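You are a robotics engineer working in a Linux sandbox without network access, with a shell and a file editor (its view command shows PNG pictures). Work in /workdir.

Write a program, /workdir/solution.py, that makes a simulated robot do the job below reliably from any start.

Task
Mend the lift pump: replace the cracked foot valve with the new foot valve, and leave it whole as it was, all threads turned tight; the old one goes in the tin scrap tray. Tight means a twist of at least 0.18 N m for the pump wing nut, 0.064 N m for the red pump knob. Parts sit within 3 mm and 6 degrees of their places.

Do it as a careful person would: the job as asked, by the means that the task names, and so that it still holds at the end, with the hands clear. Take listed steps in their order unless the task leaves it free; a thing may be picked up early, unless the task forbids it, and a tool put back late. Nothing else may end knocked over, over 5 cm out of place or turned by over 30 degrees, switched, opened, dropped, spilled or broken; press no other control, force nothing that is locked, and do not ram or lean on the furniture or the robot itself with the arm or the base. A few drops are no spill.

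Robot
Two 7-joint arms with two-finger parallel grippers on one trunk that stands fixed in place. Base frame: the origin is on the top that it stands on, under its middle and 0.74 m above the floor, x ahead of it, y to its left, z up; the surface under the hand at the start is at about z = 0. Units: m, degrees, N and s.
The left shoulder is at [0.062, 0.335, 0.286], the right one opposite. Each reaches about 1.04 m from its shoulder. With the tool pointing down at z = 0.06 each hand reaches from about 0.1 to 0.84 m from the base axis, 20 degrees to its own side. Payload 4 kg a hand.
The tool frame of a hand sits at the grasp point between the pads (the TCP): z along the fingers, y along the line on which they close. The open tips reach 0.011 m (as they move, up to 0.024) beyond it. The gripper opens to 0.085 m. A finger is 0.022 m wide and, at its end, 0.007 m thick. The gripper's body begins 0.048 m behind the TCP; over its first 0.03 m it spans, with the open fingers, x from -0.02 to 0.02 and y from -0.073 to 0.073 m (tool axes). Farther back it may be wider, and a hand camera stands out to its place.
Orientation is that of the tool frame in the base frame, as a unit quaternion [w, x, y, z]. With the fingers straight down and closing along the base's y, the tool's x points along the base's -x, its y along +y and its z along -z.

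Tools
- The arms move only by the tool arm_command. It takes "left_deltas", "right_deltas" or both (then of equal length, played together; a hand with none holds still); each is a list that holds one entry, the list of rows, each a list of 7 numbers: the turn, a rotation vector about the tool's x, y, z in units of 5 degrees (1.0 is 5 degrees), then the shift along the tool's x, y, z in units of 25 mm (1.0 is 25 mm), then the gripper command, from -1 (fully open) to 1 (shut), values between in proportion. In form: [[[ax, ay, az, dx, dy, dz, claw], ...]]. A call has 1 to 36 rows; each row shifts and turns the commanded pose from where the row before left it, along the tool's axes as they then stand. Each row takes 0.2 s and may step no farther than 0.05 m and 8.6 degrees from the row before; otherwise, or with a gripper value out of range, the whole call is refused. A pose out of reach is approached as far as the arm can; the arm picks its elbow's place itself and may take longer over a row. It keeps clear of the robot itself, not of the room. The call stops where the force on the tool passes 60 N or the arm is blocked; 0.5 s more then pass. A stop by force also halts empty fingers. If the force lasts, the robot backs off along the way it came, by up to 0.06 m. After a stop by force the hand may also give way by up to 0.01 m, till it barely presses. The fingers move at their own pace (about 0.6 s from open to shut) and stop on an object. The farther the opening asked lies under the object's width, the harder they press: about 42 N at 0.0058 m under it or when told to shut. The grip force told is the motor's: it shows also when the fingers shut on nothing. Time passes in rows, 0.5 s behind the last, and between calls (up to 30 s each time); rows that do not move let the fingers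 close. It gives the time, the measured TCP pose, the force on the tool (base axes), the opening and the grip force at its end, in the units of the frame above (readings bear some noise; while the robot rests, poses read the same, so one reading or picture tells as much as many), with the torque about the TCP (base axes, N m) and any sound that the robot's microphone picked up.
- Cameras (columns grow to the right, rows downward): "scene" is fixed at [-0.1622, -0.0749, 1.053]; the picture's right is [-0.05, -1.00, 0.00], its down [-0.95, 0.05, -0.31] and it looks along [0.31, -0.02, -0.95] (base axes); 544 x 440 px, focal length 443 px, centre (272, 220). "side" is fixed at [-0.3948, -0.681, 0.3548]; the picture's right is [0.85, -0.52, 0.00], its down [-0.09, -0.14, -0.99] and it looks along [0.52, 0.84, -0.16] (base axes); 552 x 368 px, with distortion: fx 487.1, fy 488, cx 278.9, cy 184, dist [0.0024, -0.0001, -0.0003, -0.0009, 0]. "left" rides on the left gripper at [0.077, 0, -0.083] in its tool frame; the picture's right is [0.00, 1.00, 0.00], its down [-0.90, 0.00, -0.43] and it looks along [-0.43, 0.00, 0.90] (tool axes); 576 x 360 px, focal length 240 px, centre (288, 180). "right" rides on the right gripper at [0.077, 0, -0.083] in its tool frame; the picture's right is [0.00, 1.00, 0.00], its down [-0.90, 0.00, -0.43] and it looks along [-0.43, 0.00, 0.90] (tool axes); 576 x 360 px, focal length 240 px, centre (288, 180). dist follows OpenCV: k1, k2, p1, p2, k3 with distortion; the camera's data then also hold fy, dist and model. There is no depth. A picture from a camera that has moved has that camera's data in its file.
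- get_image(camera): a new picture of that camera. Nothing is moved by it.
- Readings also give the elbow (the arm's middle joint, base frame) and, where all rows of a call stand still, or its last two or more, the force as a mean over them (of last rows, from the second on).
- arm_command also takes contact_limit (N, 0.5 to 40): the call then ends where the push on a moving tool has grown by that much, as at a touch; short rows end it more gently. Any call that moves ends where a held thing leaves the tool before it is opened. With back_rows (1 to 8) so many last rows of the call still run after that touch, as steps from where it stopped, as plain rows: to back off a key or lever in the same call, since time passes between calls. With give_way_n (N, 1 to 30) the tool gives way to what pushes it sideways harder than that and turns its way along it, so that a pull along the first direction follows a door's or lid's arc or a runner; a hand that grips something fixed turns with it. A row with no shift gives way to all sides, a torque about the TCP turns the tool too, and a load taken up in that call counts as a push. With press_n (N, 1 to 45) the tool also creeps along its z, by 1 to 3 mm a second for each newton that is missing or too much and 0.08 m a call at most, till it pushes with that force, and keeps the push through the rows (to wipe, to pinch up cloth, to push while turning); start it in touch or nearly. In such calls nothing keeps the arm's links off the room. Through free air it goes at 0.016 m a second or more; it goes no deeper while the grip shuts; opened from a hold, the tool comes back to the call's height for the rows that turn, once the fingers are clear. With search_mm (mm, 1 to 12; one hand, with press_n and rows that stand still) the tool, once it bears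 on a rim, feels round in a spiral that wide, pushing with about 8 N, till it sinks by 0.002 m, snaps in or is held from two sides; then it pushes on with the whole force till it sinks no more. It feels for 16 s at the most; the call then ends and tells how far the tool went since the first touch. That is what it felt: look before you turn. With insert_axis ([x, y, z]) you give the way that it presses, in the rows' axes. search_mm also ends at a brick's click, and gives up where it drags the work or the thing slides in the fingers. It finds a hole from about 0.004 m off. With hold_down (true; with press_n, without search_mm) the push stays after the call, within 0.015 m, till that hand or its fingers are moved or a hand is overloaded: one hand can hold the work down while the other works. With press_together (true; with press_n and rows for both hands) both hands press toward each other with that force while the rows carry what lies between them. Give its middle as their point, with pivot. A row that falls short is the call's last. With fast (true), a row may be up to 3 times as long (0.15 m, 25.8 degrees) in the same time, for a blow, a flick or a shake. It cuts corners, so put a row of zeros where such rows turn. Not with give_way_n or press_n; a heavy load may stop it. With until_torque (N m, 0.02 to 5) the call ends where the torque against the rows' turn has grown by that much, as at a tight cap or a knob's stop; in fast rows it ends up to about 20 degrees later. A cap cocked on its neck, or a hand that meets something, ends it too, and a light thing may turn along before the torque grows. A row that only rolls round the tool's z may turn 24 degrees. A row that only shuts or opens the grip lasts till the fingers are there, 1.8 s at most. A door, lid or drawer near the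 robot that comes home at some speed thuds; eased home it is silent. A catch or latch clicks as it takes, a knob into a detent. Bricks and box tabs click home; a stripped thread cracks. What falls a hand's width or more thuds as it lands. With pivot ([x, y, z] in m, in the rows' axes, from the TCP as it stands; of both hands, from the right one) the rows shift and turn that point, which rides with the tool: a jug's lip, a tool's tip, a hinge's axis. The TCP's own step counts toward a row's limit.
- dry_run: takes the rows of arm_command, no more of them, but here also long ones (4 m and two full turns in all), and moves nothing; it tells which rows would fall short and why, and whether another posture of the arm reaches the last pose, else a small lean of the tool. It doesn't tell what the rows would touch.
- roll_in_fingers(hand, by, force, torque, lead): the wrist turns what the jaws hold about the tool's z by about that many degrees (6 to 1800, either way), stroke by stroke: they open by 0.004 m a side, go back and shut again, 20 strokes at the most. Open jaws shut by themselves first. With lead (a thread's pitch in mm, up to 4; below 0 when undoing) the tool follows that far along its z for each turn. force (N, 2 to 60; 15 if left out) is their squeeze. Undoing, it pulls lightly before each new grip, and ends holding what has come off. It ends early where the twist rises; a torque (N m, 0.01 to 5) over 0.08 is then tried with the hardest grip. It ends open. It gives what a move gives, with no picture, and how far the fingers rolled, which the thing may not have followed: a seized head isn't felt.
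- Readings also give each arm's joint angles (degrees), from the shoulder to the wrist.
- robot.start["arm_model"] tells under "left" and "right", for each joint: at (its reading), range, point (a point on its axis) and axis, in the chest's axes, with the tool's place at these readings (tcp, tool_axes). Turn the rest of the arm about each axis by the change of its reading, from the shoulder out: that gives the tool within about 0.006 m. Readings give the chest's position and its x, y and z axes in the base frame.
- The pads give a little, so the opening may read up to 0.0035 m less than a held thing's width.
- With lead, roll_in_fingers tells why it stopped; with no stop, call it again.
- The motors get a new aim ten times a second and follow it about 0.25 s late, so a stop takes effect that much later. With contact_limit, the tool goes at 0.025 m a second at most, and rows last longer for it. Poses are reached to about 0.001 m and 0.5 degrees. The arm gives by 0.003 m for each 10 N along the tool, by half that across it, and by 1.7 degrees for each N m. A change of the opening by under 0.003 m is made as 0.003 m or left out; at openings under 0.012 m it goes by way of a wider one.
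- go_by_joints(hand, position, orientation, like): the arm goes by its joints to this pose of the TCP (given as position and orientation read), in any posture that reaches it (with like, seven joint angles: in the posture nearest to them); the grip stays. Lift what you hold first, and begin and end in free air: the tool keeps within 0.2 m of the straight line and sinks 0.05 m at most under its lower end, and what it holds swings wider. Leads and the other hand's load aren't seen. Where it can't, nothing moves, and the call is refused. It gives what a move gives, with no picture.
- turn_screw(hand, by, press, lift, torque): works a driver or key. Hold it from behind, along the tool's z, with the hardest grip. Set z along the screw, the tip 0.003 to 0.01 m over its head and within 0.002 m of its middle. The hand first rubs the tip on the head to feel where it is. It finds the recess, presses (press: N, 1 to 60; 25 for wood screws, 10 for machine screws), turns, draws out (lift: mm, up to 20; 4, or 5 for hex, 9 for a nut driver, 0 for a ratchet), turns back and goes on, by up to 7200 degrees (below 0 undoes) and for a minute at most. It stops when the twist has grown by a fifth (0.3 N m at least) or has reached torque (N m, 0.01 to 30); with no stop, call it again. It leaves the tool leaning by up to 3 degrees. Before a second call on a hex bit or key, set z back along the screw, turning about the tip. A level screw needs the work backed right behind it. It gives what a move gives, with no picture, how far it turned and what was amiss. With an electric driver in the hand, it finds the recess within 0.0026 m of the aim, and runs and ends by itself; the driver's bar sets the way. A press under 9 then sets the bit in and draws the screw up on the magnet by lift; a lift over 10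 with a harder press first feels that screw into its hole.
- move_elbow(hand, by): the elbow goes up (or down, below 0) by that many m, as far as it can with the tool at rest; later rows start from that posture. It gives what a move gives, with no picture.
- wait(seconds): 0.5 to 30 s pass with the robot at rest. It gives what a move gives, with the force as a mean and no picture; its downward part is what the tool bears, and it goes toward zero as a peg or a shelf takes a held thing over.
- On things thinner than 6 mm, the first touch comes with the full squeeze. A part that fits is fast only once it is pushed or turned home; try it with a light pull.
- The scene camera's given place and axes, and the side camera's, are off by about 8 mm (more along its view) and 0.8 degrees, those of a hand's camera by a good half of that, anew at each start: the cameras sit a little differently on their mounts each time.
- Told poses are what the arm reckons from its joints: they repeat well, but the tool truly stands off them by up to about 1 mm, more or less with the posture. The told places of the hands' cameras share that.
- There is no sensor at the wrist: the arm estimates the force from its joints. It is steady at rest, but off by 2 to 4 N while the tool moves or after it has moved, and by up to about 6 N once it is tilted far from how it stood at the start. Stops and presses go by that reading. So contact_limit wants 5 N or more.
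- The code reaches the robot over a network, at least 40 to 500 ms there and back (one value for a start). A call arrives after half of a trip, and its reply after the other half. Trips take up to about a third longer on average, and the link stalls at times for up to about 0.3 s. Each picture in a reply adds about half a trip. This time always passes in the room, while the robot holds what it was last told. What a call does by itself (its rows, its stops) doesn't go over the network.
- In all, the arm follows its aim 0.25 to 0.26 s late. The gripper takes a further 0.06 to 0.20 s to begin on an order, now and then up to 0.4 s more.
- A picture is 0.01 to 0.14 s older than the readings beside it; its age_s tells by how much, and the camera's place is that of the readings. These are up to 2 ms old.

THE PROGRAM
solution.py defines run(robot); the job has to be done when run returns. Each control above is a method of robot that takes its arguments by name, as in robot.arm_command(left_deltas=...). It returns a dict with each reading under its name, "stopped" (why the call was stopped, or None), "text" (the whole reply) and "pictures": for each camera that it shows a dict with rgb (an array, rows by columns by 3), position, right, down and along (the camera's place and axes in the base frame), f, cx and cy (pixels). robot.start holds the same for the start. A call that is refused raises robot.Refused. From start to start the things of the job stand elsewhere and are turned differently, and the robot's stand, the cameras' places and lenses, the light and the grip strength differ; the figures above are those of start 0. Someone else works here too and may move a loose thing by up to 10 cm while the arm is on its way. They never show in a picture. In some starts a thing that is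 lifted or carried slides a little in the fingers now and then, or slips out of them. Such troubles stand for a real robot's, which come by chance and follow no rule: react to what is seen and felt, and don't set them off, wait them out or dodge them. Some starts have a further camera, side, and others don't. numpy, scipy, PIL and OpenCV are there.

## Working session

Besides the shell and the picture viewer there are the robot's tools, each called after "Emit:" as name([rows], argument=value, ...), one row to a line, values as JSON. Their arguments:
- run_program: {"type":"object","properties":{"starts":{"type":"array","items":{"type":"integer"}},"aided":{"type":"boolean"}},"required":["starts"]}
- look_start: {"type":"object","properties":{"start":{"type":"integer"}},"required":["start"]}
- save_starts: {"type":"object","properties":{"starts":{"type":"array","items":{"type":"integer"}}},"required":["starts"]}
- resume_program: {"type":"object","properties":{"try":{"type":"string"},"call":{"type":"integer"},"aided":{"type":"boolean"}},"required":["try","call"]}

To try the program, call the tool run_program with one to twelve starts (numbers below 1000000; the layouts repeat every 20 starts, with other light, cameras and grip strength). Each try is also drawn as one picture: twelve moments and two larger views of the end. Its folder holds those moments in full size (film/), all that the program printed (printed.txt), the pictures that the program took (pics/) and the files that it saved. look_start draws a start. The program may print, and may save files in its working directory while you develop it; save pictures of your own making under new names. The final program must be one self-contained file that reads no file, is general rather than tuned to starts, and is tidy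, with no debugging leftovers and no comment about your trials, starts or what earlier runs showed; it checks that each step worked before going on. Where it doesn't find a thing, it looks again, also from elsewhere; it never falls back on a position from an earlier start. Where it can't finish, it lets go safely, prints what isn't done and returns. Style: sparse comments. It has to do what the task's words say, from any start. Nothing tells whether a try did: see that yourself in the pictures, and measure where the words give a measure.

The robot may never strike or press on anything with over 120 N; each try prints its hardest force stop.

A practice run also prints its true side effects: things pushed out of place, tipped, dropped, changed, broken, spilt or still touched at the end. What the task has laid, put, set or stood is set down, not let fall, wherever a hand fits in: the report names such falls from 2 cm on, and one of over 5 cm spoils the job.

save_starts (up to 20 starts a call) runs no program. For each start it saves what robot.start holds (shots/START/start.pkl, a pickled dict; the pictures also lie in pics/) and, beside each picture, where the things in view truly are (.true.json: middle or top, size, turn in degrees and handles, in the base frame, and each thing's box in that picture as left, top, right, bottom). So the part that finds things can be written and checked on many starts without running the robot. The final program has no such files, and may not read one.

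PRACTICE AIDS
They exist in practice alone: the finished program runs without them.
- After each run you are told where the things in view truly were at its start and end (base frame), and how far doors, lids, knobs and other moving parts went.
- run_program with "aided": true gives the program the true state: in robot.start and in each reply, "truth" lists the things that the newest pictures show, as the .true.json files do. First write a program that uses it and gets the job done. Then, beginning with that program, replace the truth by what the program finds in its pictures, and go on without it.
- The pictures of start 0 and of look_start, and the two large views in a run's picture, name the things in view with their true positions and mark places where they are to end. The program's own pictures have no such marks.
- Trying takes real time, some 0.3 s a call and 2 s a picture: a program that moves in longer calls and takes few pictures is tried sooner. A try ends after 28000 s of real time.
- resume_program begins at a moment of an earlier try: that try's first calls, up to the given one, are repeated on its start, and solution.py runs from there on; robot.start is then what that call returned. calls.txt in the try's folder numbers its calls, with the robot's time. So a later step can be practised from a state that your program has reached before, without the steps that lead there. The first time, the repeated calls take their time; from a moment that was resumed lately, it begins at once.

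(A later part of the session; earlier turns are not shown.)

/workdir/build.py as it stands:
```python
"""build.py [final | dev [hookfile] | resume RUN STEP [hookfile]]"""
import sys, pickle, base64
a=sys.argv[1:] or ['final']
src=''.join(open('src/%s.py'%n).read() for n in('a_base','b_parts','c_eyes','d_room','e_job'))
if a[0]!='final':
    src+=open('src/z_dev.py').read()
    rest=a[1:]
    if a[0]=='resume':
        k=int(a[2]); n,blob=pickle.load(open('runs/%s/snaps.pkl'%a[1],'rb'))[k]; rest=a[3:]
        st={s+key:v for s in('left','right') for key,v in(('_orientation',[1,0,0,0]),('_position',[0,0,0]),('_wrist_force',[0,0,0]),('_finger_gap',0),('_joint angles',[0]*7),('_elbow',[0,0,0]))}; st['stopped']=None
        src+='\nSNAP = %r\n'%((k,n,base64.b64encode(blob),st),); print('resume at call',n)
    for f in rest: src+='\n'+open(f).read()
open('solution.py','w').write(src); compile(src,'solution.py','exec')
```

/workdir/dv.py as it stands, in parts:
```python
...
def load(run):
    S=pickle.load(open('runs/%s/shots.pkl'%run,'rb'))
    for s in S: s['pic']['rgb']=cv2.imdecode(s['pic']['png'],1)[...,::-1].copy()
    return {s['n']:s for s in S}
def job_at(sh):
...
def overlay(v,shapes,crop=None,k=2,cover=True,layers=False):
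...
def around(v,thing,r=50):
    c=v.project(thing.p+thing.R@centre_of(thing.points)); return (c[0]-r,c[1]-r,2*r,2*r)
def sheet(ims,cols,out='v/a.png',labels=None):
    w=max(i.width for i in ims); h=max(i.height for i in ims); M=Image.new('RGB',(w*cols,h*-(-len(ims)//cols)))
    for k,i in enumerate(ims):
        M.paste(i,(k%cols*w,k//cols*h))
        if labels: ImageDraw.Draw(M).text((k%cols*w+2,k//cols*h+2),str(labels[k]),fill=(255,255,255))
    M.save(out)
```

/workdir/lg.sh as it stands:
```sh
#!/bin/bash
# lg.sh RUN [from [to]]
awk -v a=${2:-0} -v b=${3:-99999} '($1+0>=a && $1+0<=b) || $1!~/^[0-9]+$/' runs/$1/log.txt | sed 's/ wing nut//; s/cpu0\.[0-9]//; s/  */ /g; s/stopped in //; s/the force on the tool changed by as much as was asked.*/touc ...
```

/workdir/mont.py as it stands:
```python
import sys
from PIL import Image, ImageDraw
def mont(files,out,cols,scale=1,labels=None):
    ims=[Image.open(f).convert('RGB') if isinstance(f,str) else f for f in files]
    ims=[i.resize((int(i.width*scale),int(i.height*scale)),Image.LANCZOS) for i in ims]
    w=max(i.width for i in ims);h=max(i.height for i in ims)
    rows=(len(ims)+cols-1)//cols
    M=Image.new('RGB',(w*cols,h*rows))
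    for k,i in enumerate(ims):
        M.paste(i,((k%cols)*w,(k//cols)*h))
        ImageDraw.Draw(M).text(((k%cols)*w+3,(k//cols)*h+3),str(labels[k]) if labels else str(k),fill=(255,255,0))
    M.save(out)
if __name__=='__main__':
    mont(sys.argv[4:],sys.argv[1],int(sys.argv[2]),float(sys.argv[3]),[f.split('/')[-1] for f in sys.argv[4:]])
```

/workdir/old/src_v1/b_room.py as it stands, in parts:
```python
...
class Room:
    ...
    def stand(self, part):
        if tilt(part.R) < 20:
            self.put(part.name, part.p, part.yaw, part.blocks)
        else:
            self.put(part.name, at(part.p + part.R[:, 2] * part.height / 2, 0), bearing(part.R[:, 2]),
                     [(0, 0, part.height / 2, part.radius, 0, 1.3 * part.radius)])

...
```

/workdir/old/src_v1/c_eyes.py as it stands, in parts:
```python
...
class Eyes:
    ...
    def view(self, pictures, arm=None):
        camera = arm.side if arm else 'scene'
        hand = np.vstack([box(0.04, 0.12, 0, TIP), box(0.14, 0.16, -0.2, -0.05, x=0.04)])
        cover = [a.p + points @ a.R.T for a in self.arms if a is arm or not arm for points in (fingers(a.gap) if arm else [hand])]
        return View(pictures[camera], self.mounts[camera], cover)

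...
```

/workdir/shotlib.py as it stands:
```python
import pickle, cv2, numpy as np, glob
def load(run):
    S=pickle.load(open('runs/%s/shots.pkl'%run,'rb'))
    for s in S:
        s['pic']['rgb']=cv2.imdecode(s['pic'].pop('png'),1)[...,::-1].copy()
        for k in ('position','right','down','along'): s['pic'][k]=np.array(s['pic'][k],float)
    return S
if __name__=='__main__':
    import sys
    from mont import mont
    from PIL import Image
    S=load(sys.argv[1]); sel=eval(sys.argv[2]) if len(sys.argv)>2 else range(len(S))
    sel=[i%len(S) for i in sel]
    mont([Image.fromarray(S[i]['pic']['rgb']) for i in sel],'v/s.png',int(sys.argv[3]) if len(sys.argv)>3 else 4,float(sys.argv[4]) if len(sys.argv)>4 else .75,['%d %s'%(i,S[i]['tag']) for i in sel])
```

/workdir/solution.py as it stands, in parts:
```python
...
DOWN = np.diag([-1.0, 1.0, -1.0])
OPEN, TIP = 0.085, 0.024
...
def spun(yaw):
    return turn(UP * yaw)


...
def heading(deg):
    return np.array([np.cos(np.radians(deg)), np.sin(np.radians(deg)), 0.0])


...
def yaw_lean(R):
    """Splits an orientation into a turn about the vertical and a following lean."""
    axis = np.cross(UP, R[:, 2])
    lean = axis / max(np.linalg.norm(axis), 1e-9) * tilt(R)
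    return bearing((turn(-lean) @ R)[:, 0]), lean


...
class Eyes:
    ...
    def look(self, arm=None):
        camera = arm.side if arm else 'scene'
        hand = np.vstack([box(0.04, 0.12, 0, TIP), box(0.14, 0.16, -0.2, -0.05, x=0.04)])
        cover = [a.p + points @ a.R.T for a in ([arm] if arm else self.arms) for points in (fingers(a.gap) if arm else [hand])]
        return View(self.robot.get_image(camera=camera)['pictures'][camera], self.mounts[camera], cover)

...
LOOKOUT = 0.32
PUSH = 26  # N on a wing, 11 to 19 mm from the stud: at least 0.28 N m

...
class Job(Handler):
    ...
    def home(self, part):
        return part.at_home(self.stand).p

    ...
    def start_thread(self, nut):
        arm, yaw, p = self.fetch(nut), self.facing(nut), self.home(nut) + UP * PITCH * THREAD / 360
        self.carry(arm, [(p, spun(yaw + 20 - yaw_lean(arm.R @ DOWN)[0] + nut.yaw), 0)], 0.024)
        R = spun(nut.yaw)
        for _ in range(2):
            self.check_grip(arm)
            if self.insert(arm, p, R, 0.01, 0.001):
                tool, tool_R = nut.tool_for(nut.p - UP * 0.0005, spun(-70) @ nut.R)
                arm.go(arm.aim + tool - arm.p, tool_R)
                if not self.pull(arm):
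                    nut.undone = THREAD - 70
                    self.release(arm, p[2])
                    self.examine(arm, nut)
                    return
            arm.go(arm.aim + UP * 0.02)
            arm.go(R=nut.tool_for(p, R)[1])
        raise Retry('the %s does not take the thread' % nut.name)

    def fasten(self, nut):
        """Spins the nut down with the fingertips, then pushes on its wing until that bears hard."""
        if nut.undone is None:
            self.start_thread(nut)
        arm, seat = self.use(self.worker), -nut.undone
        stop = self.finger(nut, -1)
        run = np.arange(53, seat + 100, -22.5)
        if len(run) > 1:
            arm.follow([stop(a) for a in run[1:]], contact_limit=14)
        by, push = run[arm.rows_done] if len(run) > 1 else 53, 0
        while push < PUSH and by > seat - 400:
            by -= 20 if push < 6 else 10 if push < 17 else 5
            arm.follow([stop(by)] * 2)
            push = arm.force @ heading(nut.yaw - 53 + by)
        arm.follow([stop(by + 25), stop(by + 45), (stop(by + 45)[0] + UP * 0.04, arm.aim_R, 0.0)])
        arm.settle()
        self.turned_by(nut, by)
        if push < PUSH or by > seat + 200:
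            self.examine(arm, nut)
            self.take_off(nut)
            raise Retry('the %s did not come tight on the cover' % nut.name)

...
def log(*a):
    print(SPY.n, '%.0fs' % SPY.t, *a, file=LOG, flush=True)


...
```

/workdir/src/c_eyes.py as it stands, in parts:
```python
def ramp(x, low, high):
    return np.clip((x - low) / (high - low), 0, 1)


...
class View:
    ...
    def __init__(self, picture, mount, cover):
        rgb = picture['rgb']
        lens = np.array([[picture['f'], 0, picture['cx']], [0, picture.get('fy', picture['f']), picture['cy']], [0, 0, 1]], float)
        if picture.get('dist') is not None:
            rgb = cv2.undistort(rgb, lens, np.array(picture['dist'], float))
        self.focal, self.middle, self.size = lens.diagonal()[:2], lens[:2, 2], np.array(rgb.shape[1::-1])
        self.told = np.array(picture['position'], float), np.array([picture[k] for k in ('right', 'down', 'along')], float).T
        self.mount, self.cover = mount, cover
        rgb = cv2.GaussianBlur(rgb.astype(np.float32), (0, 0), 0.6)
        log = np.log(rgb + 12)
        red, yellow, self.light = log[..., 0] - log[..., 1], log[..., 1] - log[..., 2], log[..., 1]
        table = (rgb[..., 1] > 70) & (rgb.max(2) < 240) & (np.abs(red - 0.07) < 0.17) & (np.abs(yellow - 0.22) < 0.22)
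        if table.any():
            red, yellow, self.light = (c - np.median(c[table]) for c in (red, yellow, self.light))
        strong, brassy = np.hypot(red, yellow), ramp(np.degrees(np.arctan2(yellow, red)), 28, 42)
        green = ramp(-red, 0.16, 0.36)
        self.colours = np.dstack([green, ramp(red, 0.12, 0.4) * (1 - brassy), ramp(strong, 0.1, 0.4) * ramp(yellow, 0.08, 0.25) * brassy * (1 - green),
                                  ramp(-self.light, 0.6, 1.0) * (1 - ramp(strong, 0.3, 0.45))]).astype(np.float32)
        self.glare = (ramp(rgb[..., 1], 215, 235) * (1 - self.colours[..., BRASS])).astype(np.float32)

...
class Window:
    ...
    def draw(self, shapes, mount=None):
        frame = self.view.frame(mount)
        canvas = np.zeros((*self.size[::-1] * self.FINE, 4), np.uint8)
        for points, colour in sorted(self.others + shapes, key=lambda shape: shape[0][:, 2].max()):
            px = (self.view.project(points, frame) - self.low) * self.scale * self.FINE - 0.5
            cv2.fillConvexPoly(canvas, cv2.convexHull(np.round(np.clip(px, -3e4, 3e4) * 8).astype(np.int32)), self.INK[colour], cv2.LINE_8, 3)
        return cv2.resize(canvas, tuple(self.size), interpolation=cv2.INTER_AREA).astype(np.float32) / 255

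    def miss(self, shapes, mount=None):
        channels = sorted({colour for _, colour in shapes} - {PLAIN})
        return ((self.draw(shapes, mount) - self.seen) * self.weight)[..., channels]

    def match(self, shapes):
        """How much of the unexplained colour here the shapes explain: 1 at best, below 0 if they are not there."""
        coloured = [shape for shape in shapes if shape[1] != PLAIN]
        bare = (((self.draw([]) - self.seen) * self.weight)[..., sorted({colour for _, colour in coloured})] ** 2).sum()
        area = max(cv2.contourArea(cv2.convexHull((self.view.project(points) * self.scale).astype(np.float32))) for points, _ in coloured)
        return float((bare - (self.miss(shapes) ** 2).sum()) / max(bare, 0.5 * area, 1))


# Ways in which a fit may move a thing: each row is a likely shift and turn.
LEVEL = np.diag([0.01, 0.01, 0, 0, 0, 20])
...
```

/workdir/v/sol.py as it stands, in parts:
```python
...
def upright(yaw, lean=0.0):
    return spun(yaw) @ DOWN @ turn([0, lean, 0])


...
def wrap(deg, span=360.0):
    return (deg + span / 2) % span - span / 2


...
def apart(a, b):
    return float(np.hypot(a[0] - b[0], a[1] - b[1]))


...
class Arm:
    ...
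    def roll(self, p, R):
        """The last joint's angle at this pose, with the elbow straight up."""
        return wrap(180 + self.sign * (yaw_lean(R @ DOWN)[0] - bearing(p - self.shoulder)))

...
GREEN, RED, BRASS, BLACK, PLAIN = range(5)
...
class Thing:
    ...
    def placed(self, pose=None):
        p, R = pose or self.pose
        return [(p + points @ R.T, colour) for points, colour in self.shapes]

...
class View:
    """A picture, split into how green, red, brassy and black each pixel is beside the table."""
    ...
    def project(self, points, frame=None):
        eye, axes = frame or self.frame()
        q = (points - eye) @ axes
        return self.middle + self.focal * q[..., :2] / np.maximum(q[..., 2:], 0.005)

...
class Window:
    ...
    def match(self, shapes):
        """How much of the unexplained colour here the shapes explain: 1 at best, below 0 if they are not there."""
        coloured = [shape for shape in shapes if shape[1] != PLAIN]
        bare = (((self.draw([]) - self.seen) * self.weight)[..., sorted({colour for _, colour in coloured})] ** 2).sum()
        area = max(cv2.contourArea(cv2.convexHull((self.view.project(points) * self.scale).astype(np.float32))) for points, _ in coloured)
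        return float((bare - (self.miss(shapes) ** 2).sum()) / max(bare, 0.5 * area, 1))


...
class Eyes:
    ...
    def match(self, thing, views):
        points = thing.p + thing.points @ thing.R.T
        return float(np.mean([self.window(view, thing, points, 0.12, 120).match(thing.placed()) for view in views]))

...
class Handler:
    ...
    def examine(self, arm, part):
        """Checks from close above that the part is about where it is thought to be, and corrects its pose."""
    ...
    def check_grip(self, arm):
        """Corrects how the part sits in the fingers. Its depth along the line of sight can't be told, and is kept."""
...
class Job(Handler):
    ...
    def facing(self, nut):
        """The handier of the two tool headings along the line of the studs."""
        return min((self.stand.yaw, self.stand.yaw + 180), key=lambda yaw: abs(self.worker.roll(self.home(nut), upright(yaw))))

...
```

View /workdir/v/a.png

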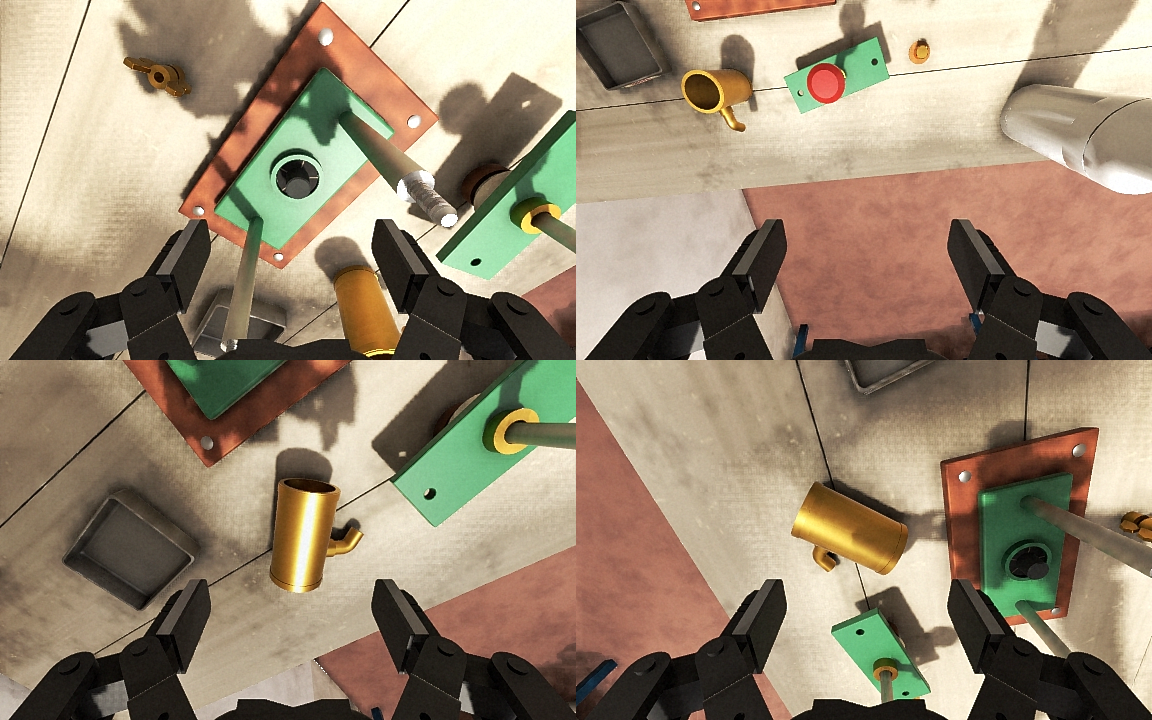

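```bash
cd /workdir; cat > t1.py <<'EOF'
from dv import *
import shotlib
ims=[];lab=[]
def crop(pic,p,r=45):
    v=View(pic,np.zeros(6),[]); v.rgb=pic['rgb']; c=v.project(np.array(p)); b=(c[0]-r,c[1]-r,2*r,2*r)
    return overlay(v,[],b,2,False),overlay(v,[],b,2,False,True)
top=[];bot=[]
for run in('022_start0','022_start7','022_start8','022_start15'):
    for s in pickle.load(open('runs/%s/shots.pkl'%run,'rb')):
        if s['tag'] in('left old',):
            s['pic']['rgb']=cv2.imdecode(s['pic']['png'],1)[...,::-1].copy()
            o=[o for o in s['truth'] if 'cracked' in o['name']][0]; a,b=crop(s['pic'],o['centre']); top.append(a); bot.append(b)
for run,ns in(('026_start0',(96,108)),('026_start3',(165,202))):
    S=load(run)
    for n in ns:
        o=[o for o in S[n]['truth'] if 'cracked' in o['name']][0]; a,b=crop(S[n]['pic'],o['centre']); top.append(a); bot.append(b)
sheet(top+bot,len(top))
EOF
python3 t1.py
```

```text
(no output)
```

View /workdir/v/a.png

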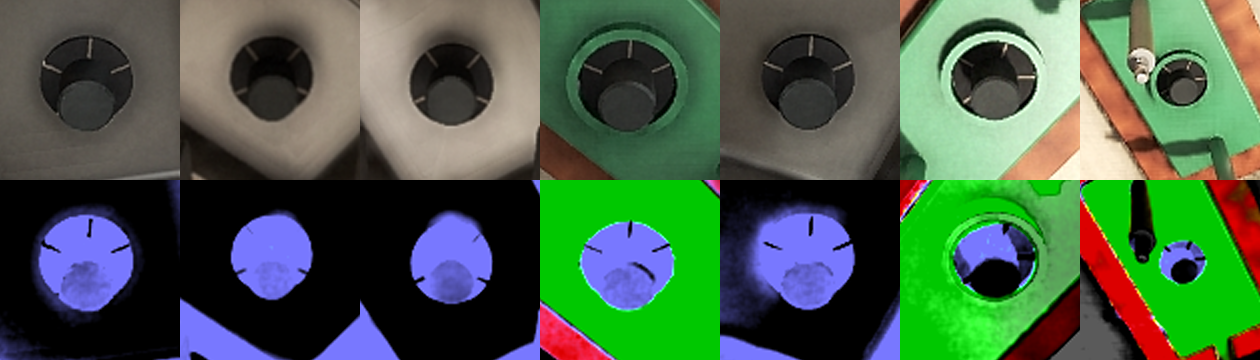

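```bash
cd /workdir; python3 build.py resume 026_start0 9; python3 - <<'EOF'
s=open('solution.py').read()
s=s.replace("spun(yaw + 20 - yaw_lean","spun(yaw + (70 if nut is self.nuts[0] else -110) - yaw_lean")
s=s.replace("            push = arm.force @ heading(nut.yaw - 53 + by)\n","""            push = arm.force @ heading(nut.yaw - 53 + by)
            if push > 3:
                self.eyes.look(arm); o = min((o for o in SPY.truth if 'wing nut' in o['name']), key=lambda o: np.linalg.norm(o['centre'] - self.home(nut)))
                log('PUSH', by, seat, round(push, 1), np.round(arm.force, 1), 'true', o['yaw'], o['foot_top_z'], 'tips', np.round((arm.p + TIP * arm.R[:, 2] - o['centre']) * 1000, 1), 'tool', round(yaw_lean(arm.R @ DOWN)[0]))
""").replace("PUSH = 26","PUSH = 32")
open('solution.py','w').write(s)
EOF
```

```text
resume at call 158
```

Emit:
resume_program(try="026_start0", call=158, aided=true)

```text
start 0: the program ran to its end; ended at 283 s after 21 calls; force stops 0; side effects: none; picture: runs/027_start0/film.png
truly, at the start (base frame, m): new foot valve middle [0.031, -0.11, 0.011], turned -149.0 degrees; pump barrel middle [0.19, -0.045, 0.075], turned -90.0 degrees; pump plunger middle [0.21, -0.045, 0.119], turned -90.0 degrees; white rod guide middle [0.21, -0.045, 0.123], turned -90.0 degrees; pump cover middle [0.21, -0.045, 0.142], turned -90.0 degrees; pump wing nut middle [0.21, 0.011, 0.153], turned -90.0 degrees; pump wing nut middle [0.21, -0.101, 0.153], turned -90.0 degrees; red pump knob middle [0.21, -0.045, 0.195], turned -90.0 degrees; tin scrap tray top [0.3, 0.136, 0.004], turned -111.0 degrees; leaflet middle [0.575, 0.014, 0.133], turned -99.0 degrees; tin scrap tray middle [0.3, 0.136, 0.012], turned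 -111.0 degrees
truly, at the end (base frame, m): new foot valve middle [0.211, -0.045, 0.041], turned -109.0 degrees; pump barrel middle [0.19, -0.045, 0.075], turned -90.0 degrees; pump plunger middle [0.21, -0.046, 0.119], turned -90.0 degrees; white rod guide middle [0.21, -0.045, 0.123], turned -90.0 degrees; pump cover middle [0.21, -0.045, 0.142], turned -90.0 degrees; pump wing nut middle [0.331, -0.104, 0.011], turned -120.0 degrees; pump wing nut middle [0.329, -0.03, 0.011], turned -49.0 degrees; red pump knob middle [0.21, -0.046, 0.195], turned -90.0 degrees; cracked foot valve middle [0.301, 0.14, 0.015], turned -44.0 degrees; tin scrap tray top [0.3, 0.136, 0.004], turned -111.0 degrees; tin scrap tray middle [0.3, 0.136, 0.012], turned -111.0 degrees
Stopped, as no hand gets there. Not done: tighten the first wing nut; tighten the second wing nut; take the hand away.
```

```bash
cd /workdir; ./lg.sh 027_start0 | grep -v match; python3 - <<'EOF'
from dv import *
S=load('027_start0'); n=max(k for k in S if 'check_grip' in S[k]['tag']); print(list(S), n)
job,v=job_at(S[n]); arm=job.arms[1]; nut=job.nuts[0]
for yaw in range(-180,180,20): print(yaw, round(arm.roll(job.home(nut),upright(yaw))), end='; ')
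print(job.facing(nut), job.facing(job.nuts[1]))
EOF
```

```text
158 0s == step 9 fasten first
161 263s examine 1.0 first [328.4 -45.8 -0. ] y-17 t0 ERR [-0.6 -0.8 0. ] dy-1.0 (true y-16 t0) | l g34.0 F[0 0 2] 
164 267s grip first [328.4 -45.8 -0. ] y-17 t0 ERR [-0.6 -0.8 0. ] dy-1.0 (true y-16 t0) | l g14.7 F[-2 0 3] 
165 268s start_thread RAISED Failed no hand gets there
165 268s fasten RAISED Failed no hand gets there
169 271s check_grip first [330.2 -31.6 29. ] y-41 t0 ERR [ 1.2 -0.6 -1. ] dy3.3 (true y-44 t0) | l g14.7 F[ 1 -3 1] 
171 273s stop: row 1 (left): touch
171 273s lower -0.0007 first [329.9 -31.1 -0.7] y-45 t0 ERR [ 0.9 -0.1 -30.7] dy-0.9 (true y-44 t0) | l g14.7 F[2 0 2] 
173 275s release first [329.9 -31.1 0. ] y-45 t0 ERR [ 0.9 -0.1 -30. ] dy-0.9 (true y-44 t0) | l g33.6 F[ 0 1 -1] 
174 275s examine 1.0 first [329.2 -31.4 0. ] y-49 t0 ERR [ 0.2 -1.4 0. ] dy-0.0 (true y-49 t0) | l g33.6 F[ 0 1 -1] 
174 275s recover | l g33.6 F[ 0 1 -1] 
177 279s recover | l g45.5 F[ 0 1 -1] 
[161, 169, 174] 169
-180 -71; -160 -91; -140 -111; -120 -131; -100 -151; -80 -171; -60 169; -40 149; -20 129; 0 109; 20 89; 40 69; 60 49; 80 29; 100 9; 120 -11; 140 -31; 160 -51; 89.14474159907178 89.14474159907178
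```

```bash
cd /workdir; sed -i 's/(70 if nut is self.nuts\[0\] else -110)/(44 if nut is self.nuts[0] else 20)/' solution.py; echo "
_j = Job.fasten
def _f(self, nut):
    nut.grips = (180,) if nut is self.nuts[0] else (0,)
    return _j(self, nut)
Job.fasten = _f" >> solution.py
```

```text
(no output)
```

Emit:
resume_program(try="026_start0", call=158, aided=true)

```text
start 0: the program ran to its end; ended at 283 s after 21 calls; force stops 0; side effects: none; picture: runs/028_start0/film.png
truly, at the start (base frame, m): new foot valve middle [0.031, -0.11, 0.011], turned -149.0 degrees; pump barrel middle [0.19, -0.045, 0.075], turned -90.0 degrees; pump plunger middle [0.21, -0.045, 0.119], turned -90.0 degrees; white rod guide middle [0.21, -0.045, 0.123], turned -90.0 degrees; pump cover middle [0.21, -0.045, 0.142], turned -90.0 degrees; pump wing nut middle [0.21, 0.011, 0.153], turned -90.0 degrees; pump wing nut middle [0.21, -0.101, 0.153], turned -90.0 degrees; red pump knob middle [0.21, -0.045, 0.195], turned -90.0 degrees; tin scrap tray top [0.3, 0.136, 0.004], turned -111.0 degrees; leaflet middle [0.575, 0.014, 0.133], turned -99.0 degrees; tin scrap tray middle [0.3, 0.136, 0.012], turned -111.0 degrees
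truly, at the end (base frame, m): pump barrel middle [0.19, -0.045, 0.075], turned -90.0 degrees; pump plunger middle [0.21, -0.046, 0.119], turned -90.0 degrees; white rod guide middle [0.21, -0.045, 0.123], turned -90.0 degrees; pump cover middle [0.21, -0.045, 0.142], turned -90.0 degrees; pump wing nut middle [0.331, -0.104, 0.011], turned -120.0 degrees; pump wing nut middle [0.329, -0.029, 0.011], turned -46.0 degrees; red pump knob middle [0.21, -0.046, 0.195], turned -90.0 degrees; cracked foot valve middle [0.301, 0.14, 0.015], turned -44.0 degrees; tin scrap tray top [0.3, 0.136, 0.004], turned -111.0 degrees
Stopped, as no hand gets there. Not done: tighten the first wing nut; tighten the second wing nut; take the hand away.
```

```bash
cd /workdir; ./lg.sh 028_start0 | grep  "PUSH\|check_grip\|pull\|start_thread\|RAISED\|sound\|insert"
```

```text
165 268s start_thread RAISED Failed no hand gets there
165 268s fasten RAISED Failed no hand gets there
169 271s check_grip first [329.6 -31.3 29.1] y-43 t0 ERR [-0.4 -1.3 -0.9] dy1.7 (true y-45 t0) | l g14.7 F[ 1 -2 1] 
```

```bash
cd /workdir; sed -i 's/ + nut.yaw), 0)\], 0.024)/ + nut.yaw), 0)], 0.024, [self.plunger])/' solution.py; grep -c "0.024, \[self.plunger\]" solution.py
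```

```text
1
```

Emit:
resume_program(try="026_start0", call=158, aided=true)

```text
start 0: the program ran to its end; ended at 646 s after 245 calls; force stops 0; side effects: none; picture: runs/029_start0/film.png
truly, at the start (base frame, m): new foot valve middle [0.031, -0.11, 0.011], turned -149.0 degrees; pump barrel middle [0.19, -0.045, 0.075], turned -90.0 degrees; pump plunger middle [0.21, -0.045, 0.119], turned -90.0 degrees; white rod guide middle [0.21, -0.045, 0.123], turned -90.0 degrees; pump cover middle [0.21, -0.045, 0.142], turned -90.0 degrees; pump wing nut middle [0.21, 0.011, 0.153], turned -90.0 degrees; pump wing nut middle [0.21, -0.101, 0.153], turned -90.0 degrees; red pump knob middle [0.21, -0.045, 0.195], turned -90.0 degrees; tin scrap tray top [0.3, 0.136, 0.004], turned -111.0 degrees; leaflet middle [0.575, 0.014, 0.133], turned -99.0 degrees; tin scrap tray middle [0.3, 0.136, 0.012], turned -111.0 degrees
truly, at the end (base frame, m): pump barrel middle [0.19, -0.045, 0.075], turned -90.0 degrees; pump plunger middle [0.21, -0.046, 0.119], turned -90.0 degrees; white rod guide middle [0.21, -0.045, 0.123], turned -90.0 degrees; pump cover middle [0.21, -0.045, 0.142], turned -90.0 degrees; pump wing nut middle [0.21, 0.011, 0.153], turned 71.0 degrees; pump wing nut middle [0.21, -0.101, 0.153], turned 94.0 degrees; red pump knob middle [0.21, -0.046, 0.195], turned -90.0 degrees; cracked foot valve middle [0.301, 0.14, 0.015], turned -44.0 degrees; tin scrap tray top [0.3, 0.136, 0.004], turned -111.0 degrees
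Trying again: the first wing nut slipped out
The pump is mended.
```

```bash
cd /workdir; ./lg.sh 029_start0 | grep  "PUSH\|check_grip\|pull\|start_thread\|RAISED\|sound\|insert"
```

```text
168 271s check_grip first [ 208.8 -102.6 171.7] y-45 t0 ERR [ 0.7 -1.6 -0.3] dy1.0 (true y-46 t0) | l g14.7 F[ 2 -2 1] 
171 281s insert 1.0 first [ 210.9 -103.1 147.1] y-47 t1 ERR [ 2.8 -1.9 -24.9] dy-0.7 (true y-46 t0) | l g14.0 F[1 1 2] 
174 285s pull 0.0 first [ 208.7 -103.1 147. ] y-117 t1 ERR [ 0.8 -2. -25.1] dy-71.0 (true y-46 t0) | l g14.0 F[-4 0 1] 
177 287s start_thread first [ 209.5 -102.5 148. ] y-98 t0 ERR [-0.5 -1.5 -0. ] dy-1.1 (true y-97 t0) | l g34.0 F[ 0 0 -3] 
190 331s PUSH -2112.0 -2090 12.7 [ -1.5 -12.7 -3.3] true -26.0 [0.142, 0.164] tips [-25.2 -1.3 -2.6] tool 89
192 332s PUSH -2122.0 -2090 15.6 [ -2.6 -15.9 -4.6] true -30.0 [0.142, 0.164] tips [-24.7 -0.3 -2.2] tool 89
194 334s PUSH -2132.0 -2090 20.2 [ -3.7 -21.7 -5.7] true -35.0 [0.142, 0.164] tips [-24.4 0.5 -2.4] tool 88
196 335s PUSH -2137.0 -2090 21.8 [ -5.5 -23.4 -6.3] true -37.0 [0.142, 0.164] tips [-24.3 0.8 -2.4] tool 88
198 336s PUSH -2142.0 -2090 27.5 [-12.5 -26. -5. ] true -41.0 [0.142, 0.164] tips [-23.5 1.6 -2. ] tool 89
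201 338s PUSH -2167.0 -2090 24.2 [-16. -25. -6.4] true -46.0 [0.142, 0.164] tips [-23.5 2.9 -1.8] tool 88
204 341s PUSH -2192.0 -2090 25.1 [-26.5 -25.2 -5. ] true -52.0 [0.142, 0.164] tips [-22.6 3.4 -1.5] tool 88
207 343s PUSH -2217.0 -2090 13.0 [-27.6 -24.1 -5.6] true -53.0 [0.142, 0.164] tips [-22.5 3.5 -0.5] tool 89
211 347s PUSH -2267.0 -2090 6.6 [-29.6 0.5 4.2] true -54.0 [0.142, 0.164] tips [-13.5 -1.1 -0.8] tool 90
223 358s PUSH -2477.0 -2090 4.2 [-0.7 -4.2 -2.8] true -44.0 [0.142, 0.164] tips [-24.1 3.4 -1.7] tool 89
225 359s PUSH -2497.0 -2090 17.1 [ -4.2 -18.4 -5.9] true -44.0 [0.142, 0.164] tips [-24.5 3.5 -1.5] tool 88
243 397s pull 0.0 first [ 210.2 -101.8 148.2] y-49 t0 ERR [ 0.2 -0.7 0.2] dy84.5 (true y-133 t0) | l g14.7 F[1 2 1] 
256 415s pull 1.0 first [ 208.5 -102.5 151.8] y131 t0 ERR [-1.5 -1.5 3.8] dy79.3 (true y52 t0) | l g14.7 F[-1 2 -1] 
259 418s sound: heard: thud
259 418s fasten RAISED Retry the first slipped out
284 452s check_grip first [ 208.9 -103.4 171.1] y-45 t0 ERR [-0.1 -1.3 -0.9] dy2.1 (true y133 t0) | l g14.7 F[0 0 1] 
286 455s insert 1.0 first [ 209.7 -101.5 146.9] y-47 t0 ERR [ 0.7 0.5 -25.1] dy0.2 (true y133 t0) | l g14.7 F[-1 1 1] 
289 458s pull 0.0 first [ 209.3 -101.8 146.8] y-116 t0 ERR [ 0.2 0.2 -25.2] dy-69.5 (true y133 t0) | l g14.0 F[3 4 0] 
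292 460s start_thread first [ 209.3 -102.8 148. ] y-98 t0 ERR [-0.7 -1.8 -0. ] dy-1.1 (true y83 t0) | l g34.0 F[ 2 0 -2] cpu2.4
300 500s PUSH -2012.0 -2090 3.1 [3.2 2.6 0.9] true -120.0 [0.0, 0.022] tips [-124.2 -21.9 139.3] tool 89
307 506s PUSH -2132.0 -2090 12.1 [ -3.7 -12. -2.8] true 133.0 [0.142, 0.164] tips [-24.4 4.8 -2.6] tool 88
309 507s PUSH -2142.0 -2090 16.4 [ -5.8 -17. -4.7] true 128.0 [0.142, 0.164] tips [-23.8 5.1 -2.5] tool 88
311 508s PUSH -2152.0 -2090 18.8 [ -8.1 -20.6 -5.5] true 124.0 [0.142, 0.164] tips [-23.1 6.2 -2.2] tool 88
313 509s PUSH -2157.0 -2090 19.9 [-15.8 -12.3 -1.8] true 105.0 [0.142, 0.164] tips [-19.6 23.2 -1.4] tool 89
315 510s PUSH -2162.0 -2090 23.1 [-18.7 -14.1 -3.2] true 105.0 [0.142, 0.164] tips [-19.4 23.5 -1.2] tool 89
317 511s PUSH -2167.0 -2090 24.1 [-20.4 -13.9 -1.4] true 105.0 [0.142, 0.164] tips [-19.4 23.6 -1.2] tool 89
319 512s PUSH -2172.0 -2090 26.8 [-23.3 -15.6 -3.3] true 104.0 [0.142, 0.164] tips [-19.1 23.6 -1.1] tool 88
321 513s PUSH -2177.0 -2090 29.0 [-26.5 -14.7 -1.1] true 104.0 [0.142, 0.164] tips [-18.9 23.7 -1.1] tool 88
323 514s PUSH -2182.0 -2090 28.9 [-28. -9.3 1.4] true 103.0 [0.142, 0.164] tips [-19.3 23.3 -0.9] tool 90
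326 517s PUSH -2207.0 -2090 34.1 [-31.6 13.2 6.8] true 102.0 [0.142, 0.164] tips [-18.5 23.9 -1. ] tool 88
350 554s check_grip second [328.7 -46.2 30.4] y-167 t0 ERR [-1.2 -0.2 0.4] dy-2.3 (true y-165 t0) | r g14.7 F[-1 -1 0] 
369 583s check_grip second [210.6 8.4 169.8] y112 t0 ERR [-0.4 -1.6 -1.2] dy2.6 (true y109 t0) | l g14.7 F[0 1 1] 
371 586s insert 1.0 second [210.2 9.8 147.1] y109 t0 ERR [ -0.9 -0.2 -23.9] dy0.3 (true y109 t0) | l g14.7 F[1 2 2] 
374 590s pull 0.0 second [209.2 10.1 146.7] y39 t0 ERR [ -1.8 0.1 -24.3] dy-70.2 (true y109 t0) | l g14.7 F[-3 2 0] 
377 591s start_thread second [209. 9.8 148. ] y36 t0 ERR [-1. -1.2 -0. ] dy-1.1 (true y37 t0) | l g33.6 F[ 0 0 -1] cpu1.7
385 632s PUSH -2012.0 -2090 4.0 [-2.9 2.8 -0.1] true -171.0 [0.142, 0.164] tips [18.3 14.6 -1.8] tool 89
390 636s PUSH -2092.0 -2090 4.1 [1.9 3.8 0.5] true 110.0 [0.142, 0.164] tips [ 19.9 -15.6 -1.6] tool 89
392 637s PUSH -2112.0 -2090 11.6 [9.1 7.3 0.7] true 99.0 [0.142, 0.164] tips [ 16.9 -18.7 -1.5] tool 89
394 638s PUSH -2122.0 -2090 16.1 [13.5 9.7 0.4] true 95.0 [0.142, 0.164] tips [ 15.8 -19.2 -1.5] tool 89
396 639s PUSH -2132.0 -2090 21.4 [19.9 10. -0.6] true 91.0 [0.142, 0.164] tips [ 14.7 -19.5 -1.5] tool 89
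398 640s PUSH -2137.0 -2090 24.9 [23.8 12.3 -0.9] true 90.0 [0.142, 0.164] tips [ 14.8 -19.6 -1.5] tool 89
400 641s PUSH -2142.0 -2090 41.1 [40.8 20.3 -0.2] true 83.0 [0.142, 0.164] tips [ 13.1 -19.9 -1.4] tool 89
```

```bash
cd /workdir; cat > ev.py <<'EOF'
"""redo examine / check_grip on saved shots: ev.py RUN..."""
from dv import *
import collections, glob
KEY={'cracked valve':('cracked',(0,0,.011)),'new valve':('new foot',(0,0,.011)),'barrel':('barrel',(0,-.0195,.045)),'plunger':('pump plunger',(0,0,.067))}
def err(t,truth):
    key,c=KEY.get(t.name,('wing nut',(0,0,.011))); C=[o for o in truth or [] if key in o['name'] and 'centre' in o]
    if not C: return None
    o=min(C,key=lambda o:np.linalg.norm(o['centre']-t.p)); y=next((q['yaw'] for q in truth if 'cover' in q['name']),0) if t.name=='plunger' else o['yaw']
    return np.append((t.p+t.R@c-o['centre'])*1000,0 if 'valve' in t.name else wrap(t.yaw-y,180))
if __name__=='__main__':
    G=collections.defaultdict(list); last=[0]; _b=Eyes.best
    def best(s,*a): r=_b(s,*a); last[0]=r[0]; return r
    Eyes.best=best
    for run in sys.argv[1:]:
        for n,s in load(run).items():
            kind,_,name=s['tag'].partition(' ')
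            if kind not in('examine','check_grip') or s['side']=='scene' or n==66 and run=='026_start3': continue
            job,v=job_at(s); arm=next(a for a in job.arms if a.side==s['side']); t=next(t for t in job.room.things if t.name==name)
            if kind=='check_grip' and not arm.load or kind=='examine' and arm.load: continue
            job.examine(arm,t) if kind=='examine' else job.check_grip(arm)
            e=err(t,s['truth']); cover=[o for o in s['truth'] or [] if 'barrel' in o['name']]
            G[kind,name.split()[-1] if 'nut' in name else name,'pump' if apart(t.p,job.stand.p)<.07 else 'table'].append((last[0],e,run[:3]+run[9:]+':%d'%n))
    for k,L in sorted(G.items()):
        sc=[x[0] for x in L]; E=np.array([x[1] for x in L if x[1] is not None]).reshape(-1,4); w=min(L,key=lambda x:x[0])
        print('%-34s n%2d min %.2f (%s) med %.2f'%(' '.join(k),len(L),w[0],w[2],np.median(sc)),*(('xy rms %.1f max %.1f yaw rms %.1f max %.1f'%(np.sqrt((E[:,:2]**2).sum(1).mean()),np.hypot(E[:,0],E[:,1]).max(),np.sqrt((E[:,3]**2).mean()),abs(E[:,3]).max()),) if len(E) else ()))
EOF
export OMP_NUM_THREADS=1 OPENBLAS_NUM_THREADS=1; python3 ev.py 026_start0 026_start3 029_start0; ./lg.sh 029_start0 255 275 | grep -v match
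```

```text
check_grip barrel pump             n 1 min 0.90 (0260:134) med 0.90 xy rms 2.4 max 2.4 yaw rms 2.5 max 2.5
check_grip barrel table            n 2 min 0.92 (0260:88) med 0.93 xy rms 1.9 max 1.9 yaw rms 2.1 max 2.8
check_grip cracked valve table     n 1 min 0.75 (0260:103) med 0.75 xy rms 2.7 max 2.7 yaw rms 0.0 max 0.0
check_grip new valve pump          n 1 min 0.89 (0260:118) med 0.89 xy rms 1.4 max 1.4 yaw rms 0.0 max 0.0
check_grip nut pump                n 5 min 0.80 (0290:369) med 0.88 xy rms 1.4 max 1.8 yaw rms 1.7 max 2.6
check_grip nut table               n 5 min 0.61 (0263:61) med 0.86 xy rms 2.1 max 3.7 yaw rms 2.8 max 4.7
check_grip plunger pump            n 1 min 0.90 (0260:150) med 0.90 xy rms 0.9 max 0.9 yaw rms 0.7 max 0.7
check_grip plunger table           n 2 min 0.67 (0263:76) med 0.81 xy rms 1.0 max 1.3 yaw rms 0.7 max 1.0
examine barrel pump                n 3 min 0.79 (0260:81) med 0.83 xy rms 2.1 max 2.6 yaw rms 0.7 max 0.8
examine barrel table               n 3 min 0.94 (0260:93) med 0.95 xy rms 2.0 max 2.3 yaw rms 1.1 max 1.3
examine cracked valve pump         n 2 min -0.37 (0263:99) med 0.23 xy rms 1.1 max 1.1 yaw rms 0.0 max 0.0
examine cracked valve table        n 1 min 0.86 (0260:108) med 0.86 xy rms 4.3 max 4.3 yaw rms 0.0 max 0.0
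examine new valve pump             n 1 min 0.88 (0260:124) med 0.88 xy rms 2.1 max 2.1 yaw rms 0.0 max 0.0
examine new valve table            n 1 min 0.94 (0260:111) med 0.94 xy rms 2.2 max 2.2 yaw rms 0.0 max 0.0
examine nut pump                   n12 min 0.77 (0260:235) med 0.81 xy rms 1.9 max 2.8 yaw rms 1.1 max 2.5
examine nut table                  n11 min 0.22 (0263:42) med 0.93 xy rms 1.5 max 2.3 yaw rms 1.2 max 3.2
examine plunger pump               n 3 min 0.67 (0263:69) med 0.91 xy rms 0.9 max 1.2 yaw rms 0.6 max 0.9
examine plunger table              n 3 min 0.72 (0263:81) med 0.95 xy rms 1.3 max 1.7 yaw rms 0.9 max 1.0
256 415s pull 1.0 first [ 208.5 -102.5 151.8] y131 t0 ERR [-1.5 -1.5 3.8] dy79.3 (true y52 t0) | l g14.7 F[-1 2 -1] 
259 418s stop: row 11 (left): the held thing left the tool
259 418s sound: heard: thud
259 418s fasten RAISED Retry the first slipped out
262 422s recover | l g12.0 F[0 1 1] 
274 437s study 1.0 first [313.7 -43.7 0. ] y-18 t0 ERR [-1.3 -0.7 0. ] dy-1.2 (true y163 t0) | l g85.1 F[0 0 0] cpu1.4
274 437s hunt first [313.7 -43.7 0. ] y-18 t0 ERR [-1.3 -0.7 0. ] dy-1.2 (true y163 t0) | l g85.1 F[0 0 0] cpu2.0
```

```bash
cd /workdir; cat > t1.py <<'EOF'
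from dv import *
S=load('026_start3'); a=[];b=[]
for n in (69,81,165):
    job,v=job_at(S[n]); t=job.plunger
    a.append(overlay(v,[],(120,20,360,300),1,False)); b.append(overlay(v,t.placed(),(120,20,360,300),1,layers=True))
sheet(a+b,3)
rgb=S[165]['pic']['rgb']
for name,(x,y) in dict(palegreen=(250,205),green=(330,105),shadegreen=(300,140),red=(325,60),table=(100,200),shadow=(200,60),valve=(297,180)).items(): print(name,rgb[y-1:y+2,x-1:x+2].mean((0,1)).round())
EOF
python3 t1.py
```

```text
palegreen [ 67. 108.  72.]
green [57. 89. 65.]
shadegreen [180. 225. 184.]
red [104.  60.  44.]
table [216. 198. 166.]
shadow [137. 116.  95.]
valve [91. 90. 82.]
```

View /workdir/v/a.png

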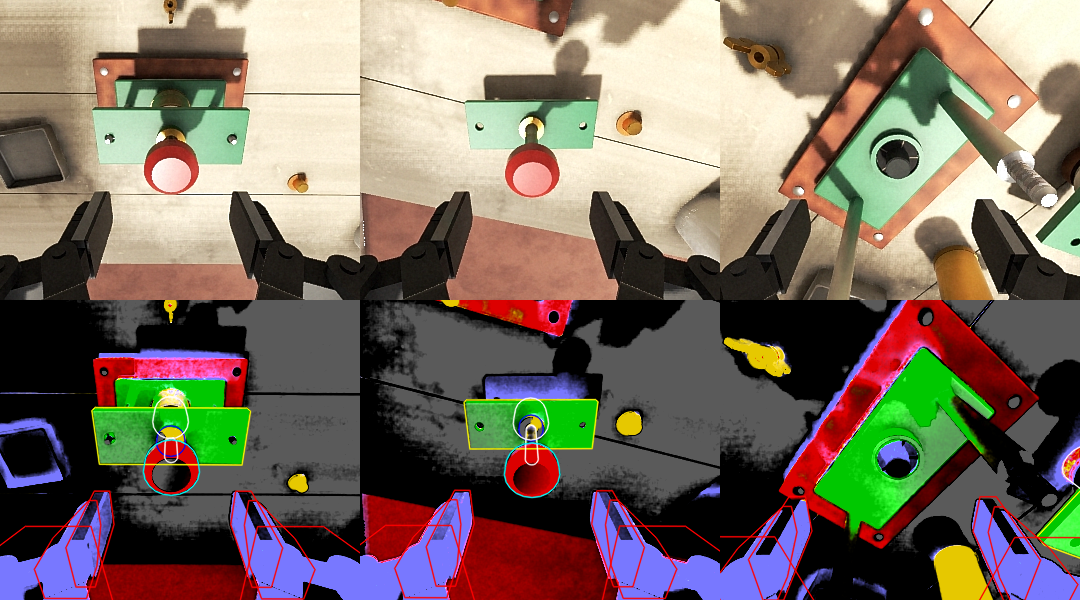

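```bash
cd /workdir; python3 - <<'EOF'
s=open('src/c_eyes.py').read()
s=s.replace("""        log = np.log(rgb + 12)
        red, yellow, self.light = log[..., 0] - log[..., 1], log[..., 1] - log[..., 2], log[..., 1]
        table = (rgb[..., 1] > 70) & (rgb.max(2) < 240) & (np.abs(red - 0.07) < 0.17) & (np.abs(yellow - 0.22) < 0.22)
""","""        log, faded = np.log(rgb + 12), 1 + 0.6 * ramp(rgb[..., 1], 150, 230)
        red, yellow, self.light = (log[..., 0] - log[..., 1]) * faded, (log[..., 1] - log[..., 2]) * faded, log[..., 1]
        table = (rgb[..., 1] > 70) & (rgb.max(2) < 245) & (np.abs(red - 0.07) < 0.17) & (np.abs(yellow - 0.24) < 0.24)
""")
s=s.replace("""ramp(-self.light, 0.6, 1.0) * (1 - ramp(strong, 0.3, 0.45))]""","""ramp(np.clip(-1.5 * yellow, 0, 0.3) - self.light, 0.8, 1.15) * (1 - ramp(strong, 0.35, 0.5))]""")
s=s.replace("""        channels = sorted({colour for _, colour in shapes} - {PLAIN})
        return ((self.draw(shapes, mount) - self.seen) * self.weight)[..., channels]
""","""        channels = sorted({GREEN, *(colour for _, colour in shapes)} - {PLAIN})
        return ((self.draw(shapes, mount) - self.seen) * self.weight)[..., channels]
""")
a=s.index("        coloured = [shape for shape in shapes if shape[1] != PLAIN]"); b=s.index("# Ways in which a fit may")
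s=s[:a]+"""        bare, drawn, own = self.draw([]), self.draw(shapes), sorted({colour for _, colour in shapes} - {PLAIN})
        before, after, change = ((((a - b) * self.weight) ** 2).sum((0, 1)) for a, b in ((bare, self.seen), (drawn, self.seen), (drawn, bare)))
        area = max(cv2.contourArea(cv2.convexHull((self.view.project(points) * self.scale).astype(np.float32))) for points, colour in shapes if colour != PLAIN)
        gain, due = (before - after)[own].sum(), max(before[own].sum(), change[own].sum() / 2, area / 5, 1)
        if GREEN not in own:
            gain, due = gain + before[GREEN] - after[GREEN], due + change[GREEN]
        return float(gain / due)


"""+s[b:]
open('src/c_eyes.py','w').write(s)
EOF
export OMP_NUM_THREADS=1 OPENBLAS_NUM_THREADS=1; python3 ev.py 026_start0 026_start3 029_start0
```

```text
check_grip barrel pump             n 1 min 0.92 (0260:134) med 0.92 xy rms 2.6 max 2.6 yaw rms 2.5 max 2.5
check_grip barrel table            n 2 min 0.90 (0260:88) med 0.92 xy rms 1.6 max 1.7 yaw rms 2.5 max 3.3
check_grip cracked valve table     n 1 min 0.75 (0260:103) med 0.75 xy rms 2.6 max 2.6 yaw rms 0.0 max 0.0
check_grip new valve pump          n 1 min 0.93 (0260:118) med 0.93 xy rms 1.9 max 1.9 yaw rms 0.0 max 0.0
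check_grip nut pump                n 5 min 0.75 (0290:369) med 0.89 xy rms 1.3 max 1.6 yaw rms 1.2 max 2.1
check_grip nut table               n 5 min 0.60 (0263:61) med 0.86 xy rms 1.9 max 3.2 yaw rms 2.8 max 4.6
check_grip plunger pump            n 1 min 0.91 (0260:150) med 0.91 xy rms 0.9 max 0.9 yaw rms 0.8 max 0.8
check_grip plunger table           n 2 min 0.87 (0263:76) med 0.91 xy rms 1.0 max 1.3 yaw rms 0.8 max 1.1
examine barrel pump                n 3 min 0.62 (0260:81) med 0.77 xy rms 2.1 max 2.6 yaw rms 0.3 max 0.5
examine barrel table               n 3 min 0.92 (0260:93) med 0.93 xy rms 1.9 max 2.3 yaw rms 0.9 max 1.2
examine cracked valve pump         n 2 min 0.39 (0263:99) med 0.58 xy rms 1.1 max 1.1 yaw rms 0.0 max 0.0
examine cracked valve table        n 1 min 0.92 (0260:108) med 0.92 xy rms 3.8 max 3.8 yaw rms 0.0 max 0.0
examine new valve pump             n 1 min 0.87 (0260:124) med 0.87 xy rms 2.0 max 2.0 yaw rms 0.0 max 0.0
examine new valve table            n 1 min 0.92 (0260:111) med 0.92 xy rms 2.2 max 2.2 yaw rms 0.0 max 0.0
examine nut pump                   n12 min 0.73 (0260:49) med 0.81 xy rms 1.8 max 2.8 yaw rms 1.1 max 2.3
examine nut table                  n11 min 0.25 (0263:42) med 0.93 xy rms 1.5 max 2.4 yaw rms 1.2 max 3.2
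examine plunger pump               n 3 min 0.80 (0263:69) med 0.91 xy rms 0.9 max 1.2 yaw rms 0.6 max 0.9
examine plunger table              n 3 min 0.94 (0263:81) med 0.95 xy rms 1.3 max 1.7 yaw rms 0.8 max 1.1
```

```bash
cd /workdir; cat > sh.py <<'EOF'
"""sh.py run:n[:r] ... shows the picture, the layers with the fitted part"""
from dv import *
a=[];b=[];lab=[];C={}
for x in sys.argv[1:]:
    run,n,*r=x.split(':'); run=run[:3]+'_start'+run[3:]; r=int(r[0]) if r else 50
    s=C.setdefault(run,None) or C.__setitem__(run,load(run)) or C[run]; s=s[int(n)]
    kind,_,name=s['tag'].partition(' '); job,v=job_at(s); arm=next(a for a in job.arms if a.side==s['side']); t=next((t for t in job.room.things if t.name==name),job.plunger)
    c=around(v,t,r)
    if kind=='examine': job.examine(arm,t)
    if kind=='check_grip': job.check_grip(arm)
    a.append(overlay(v,[],c,150/r,False)); b.append(overlay(v,t.placed(),c,150/r,layers=True)); lab.append('%s %.2f'%(x,job.eyes.match(t,[v])))
sheet(a+b,len(a),labels=lab+lab)
EOF
python3 sh.py 0263:42:30 0263:99:40 0260:81:90 0260:49:40
```

```text
(no output)
```

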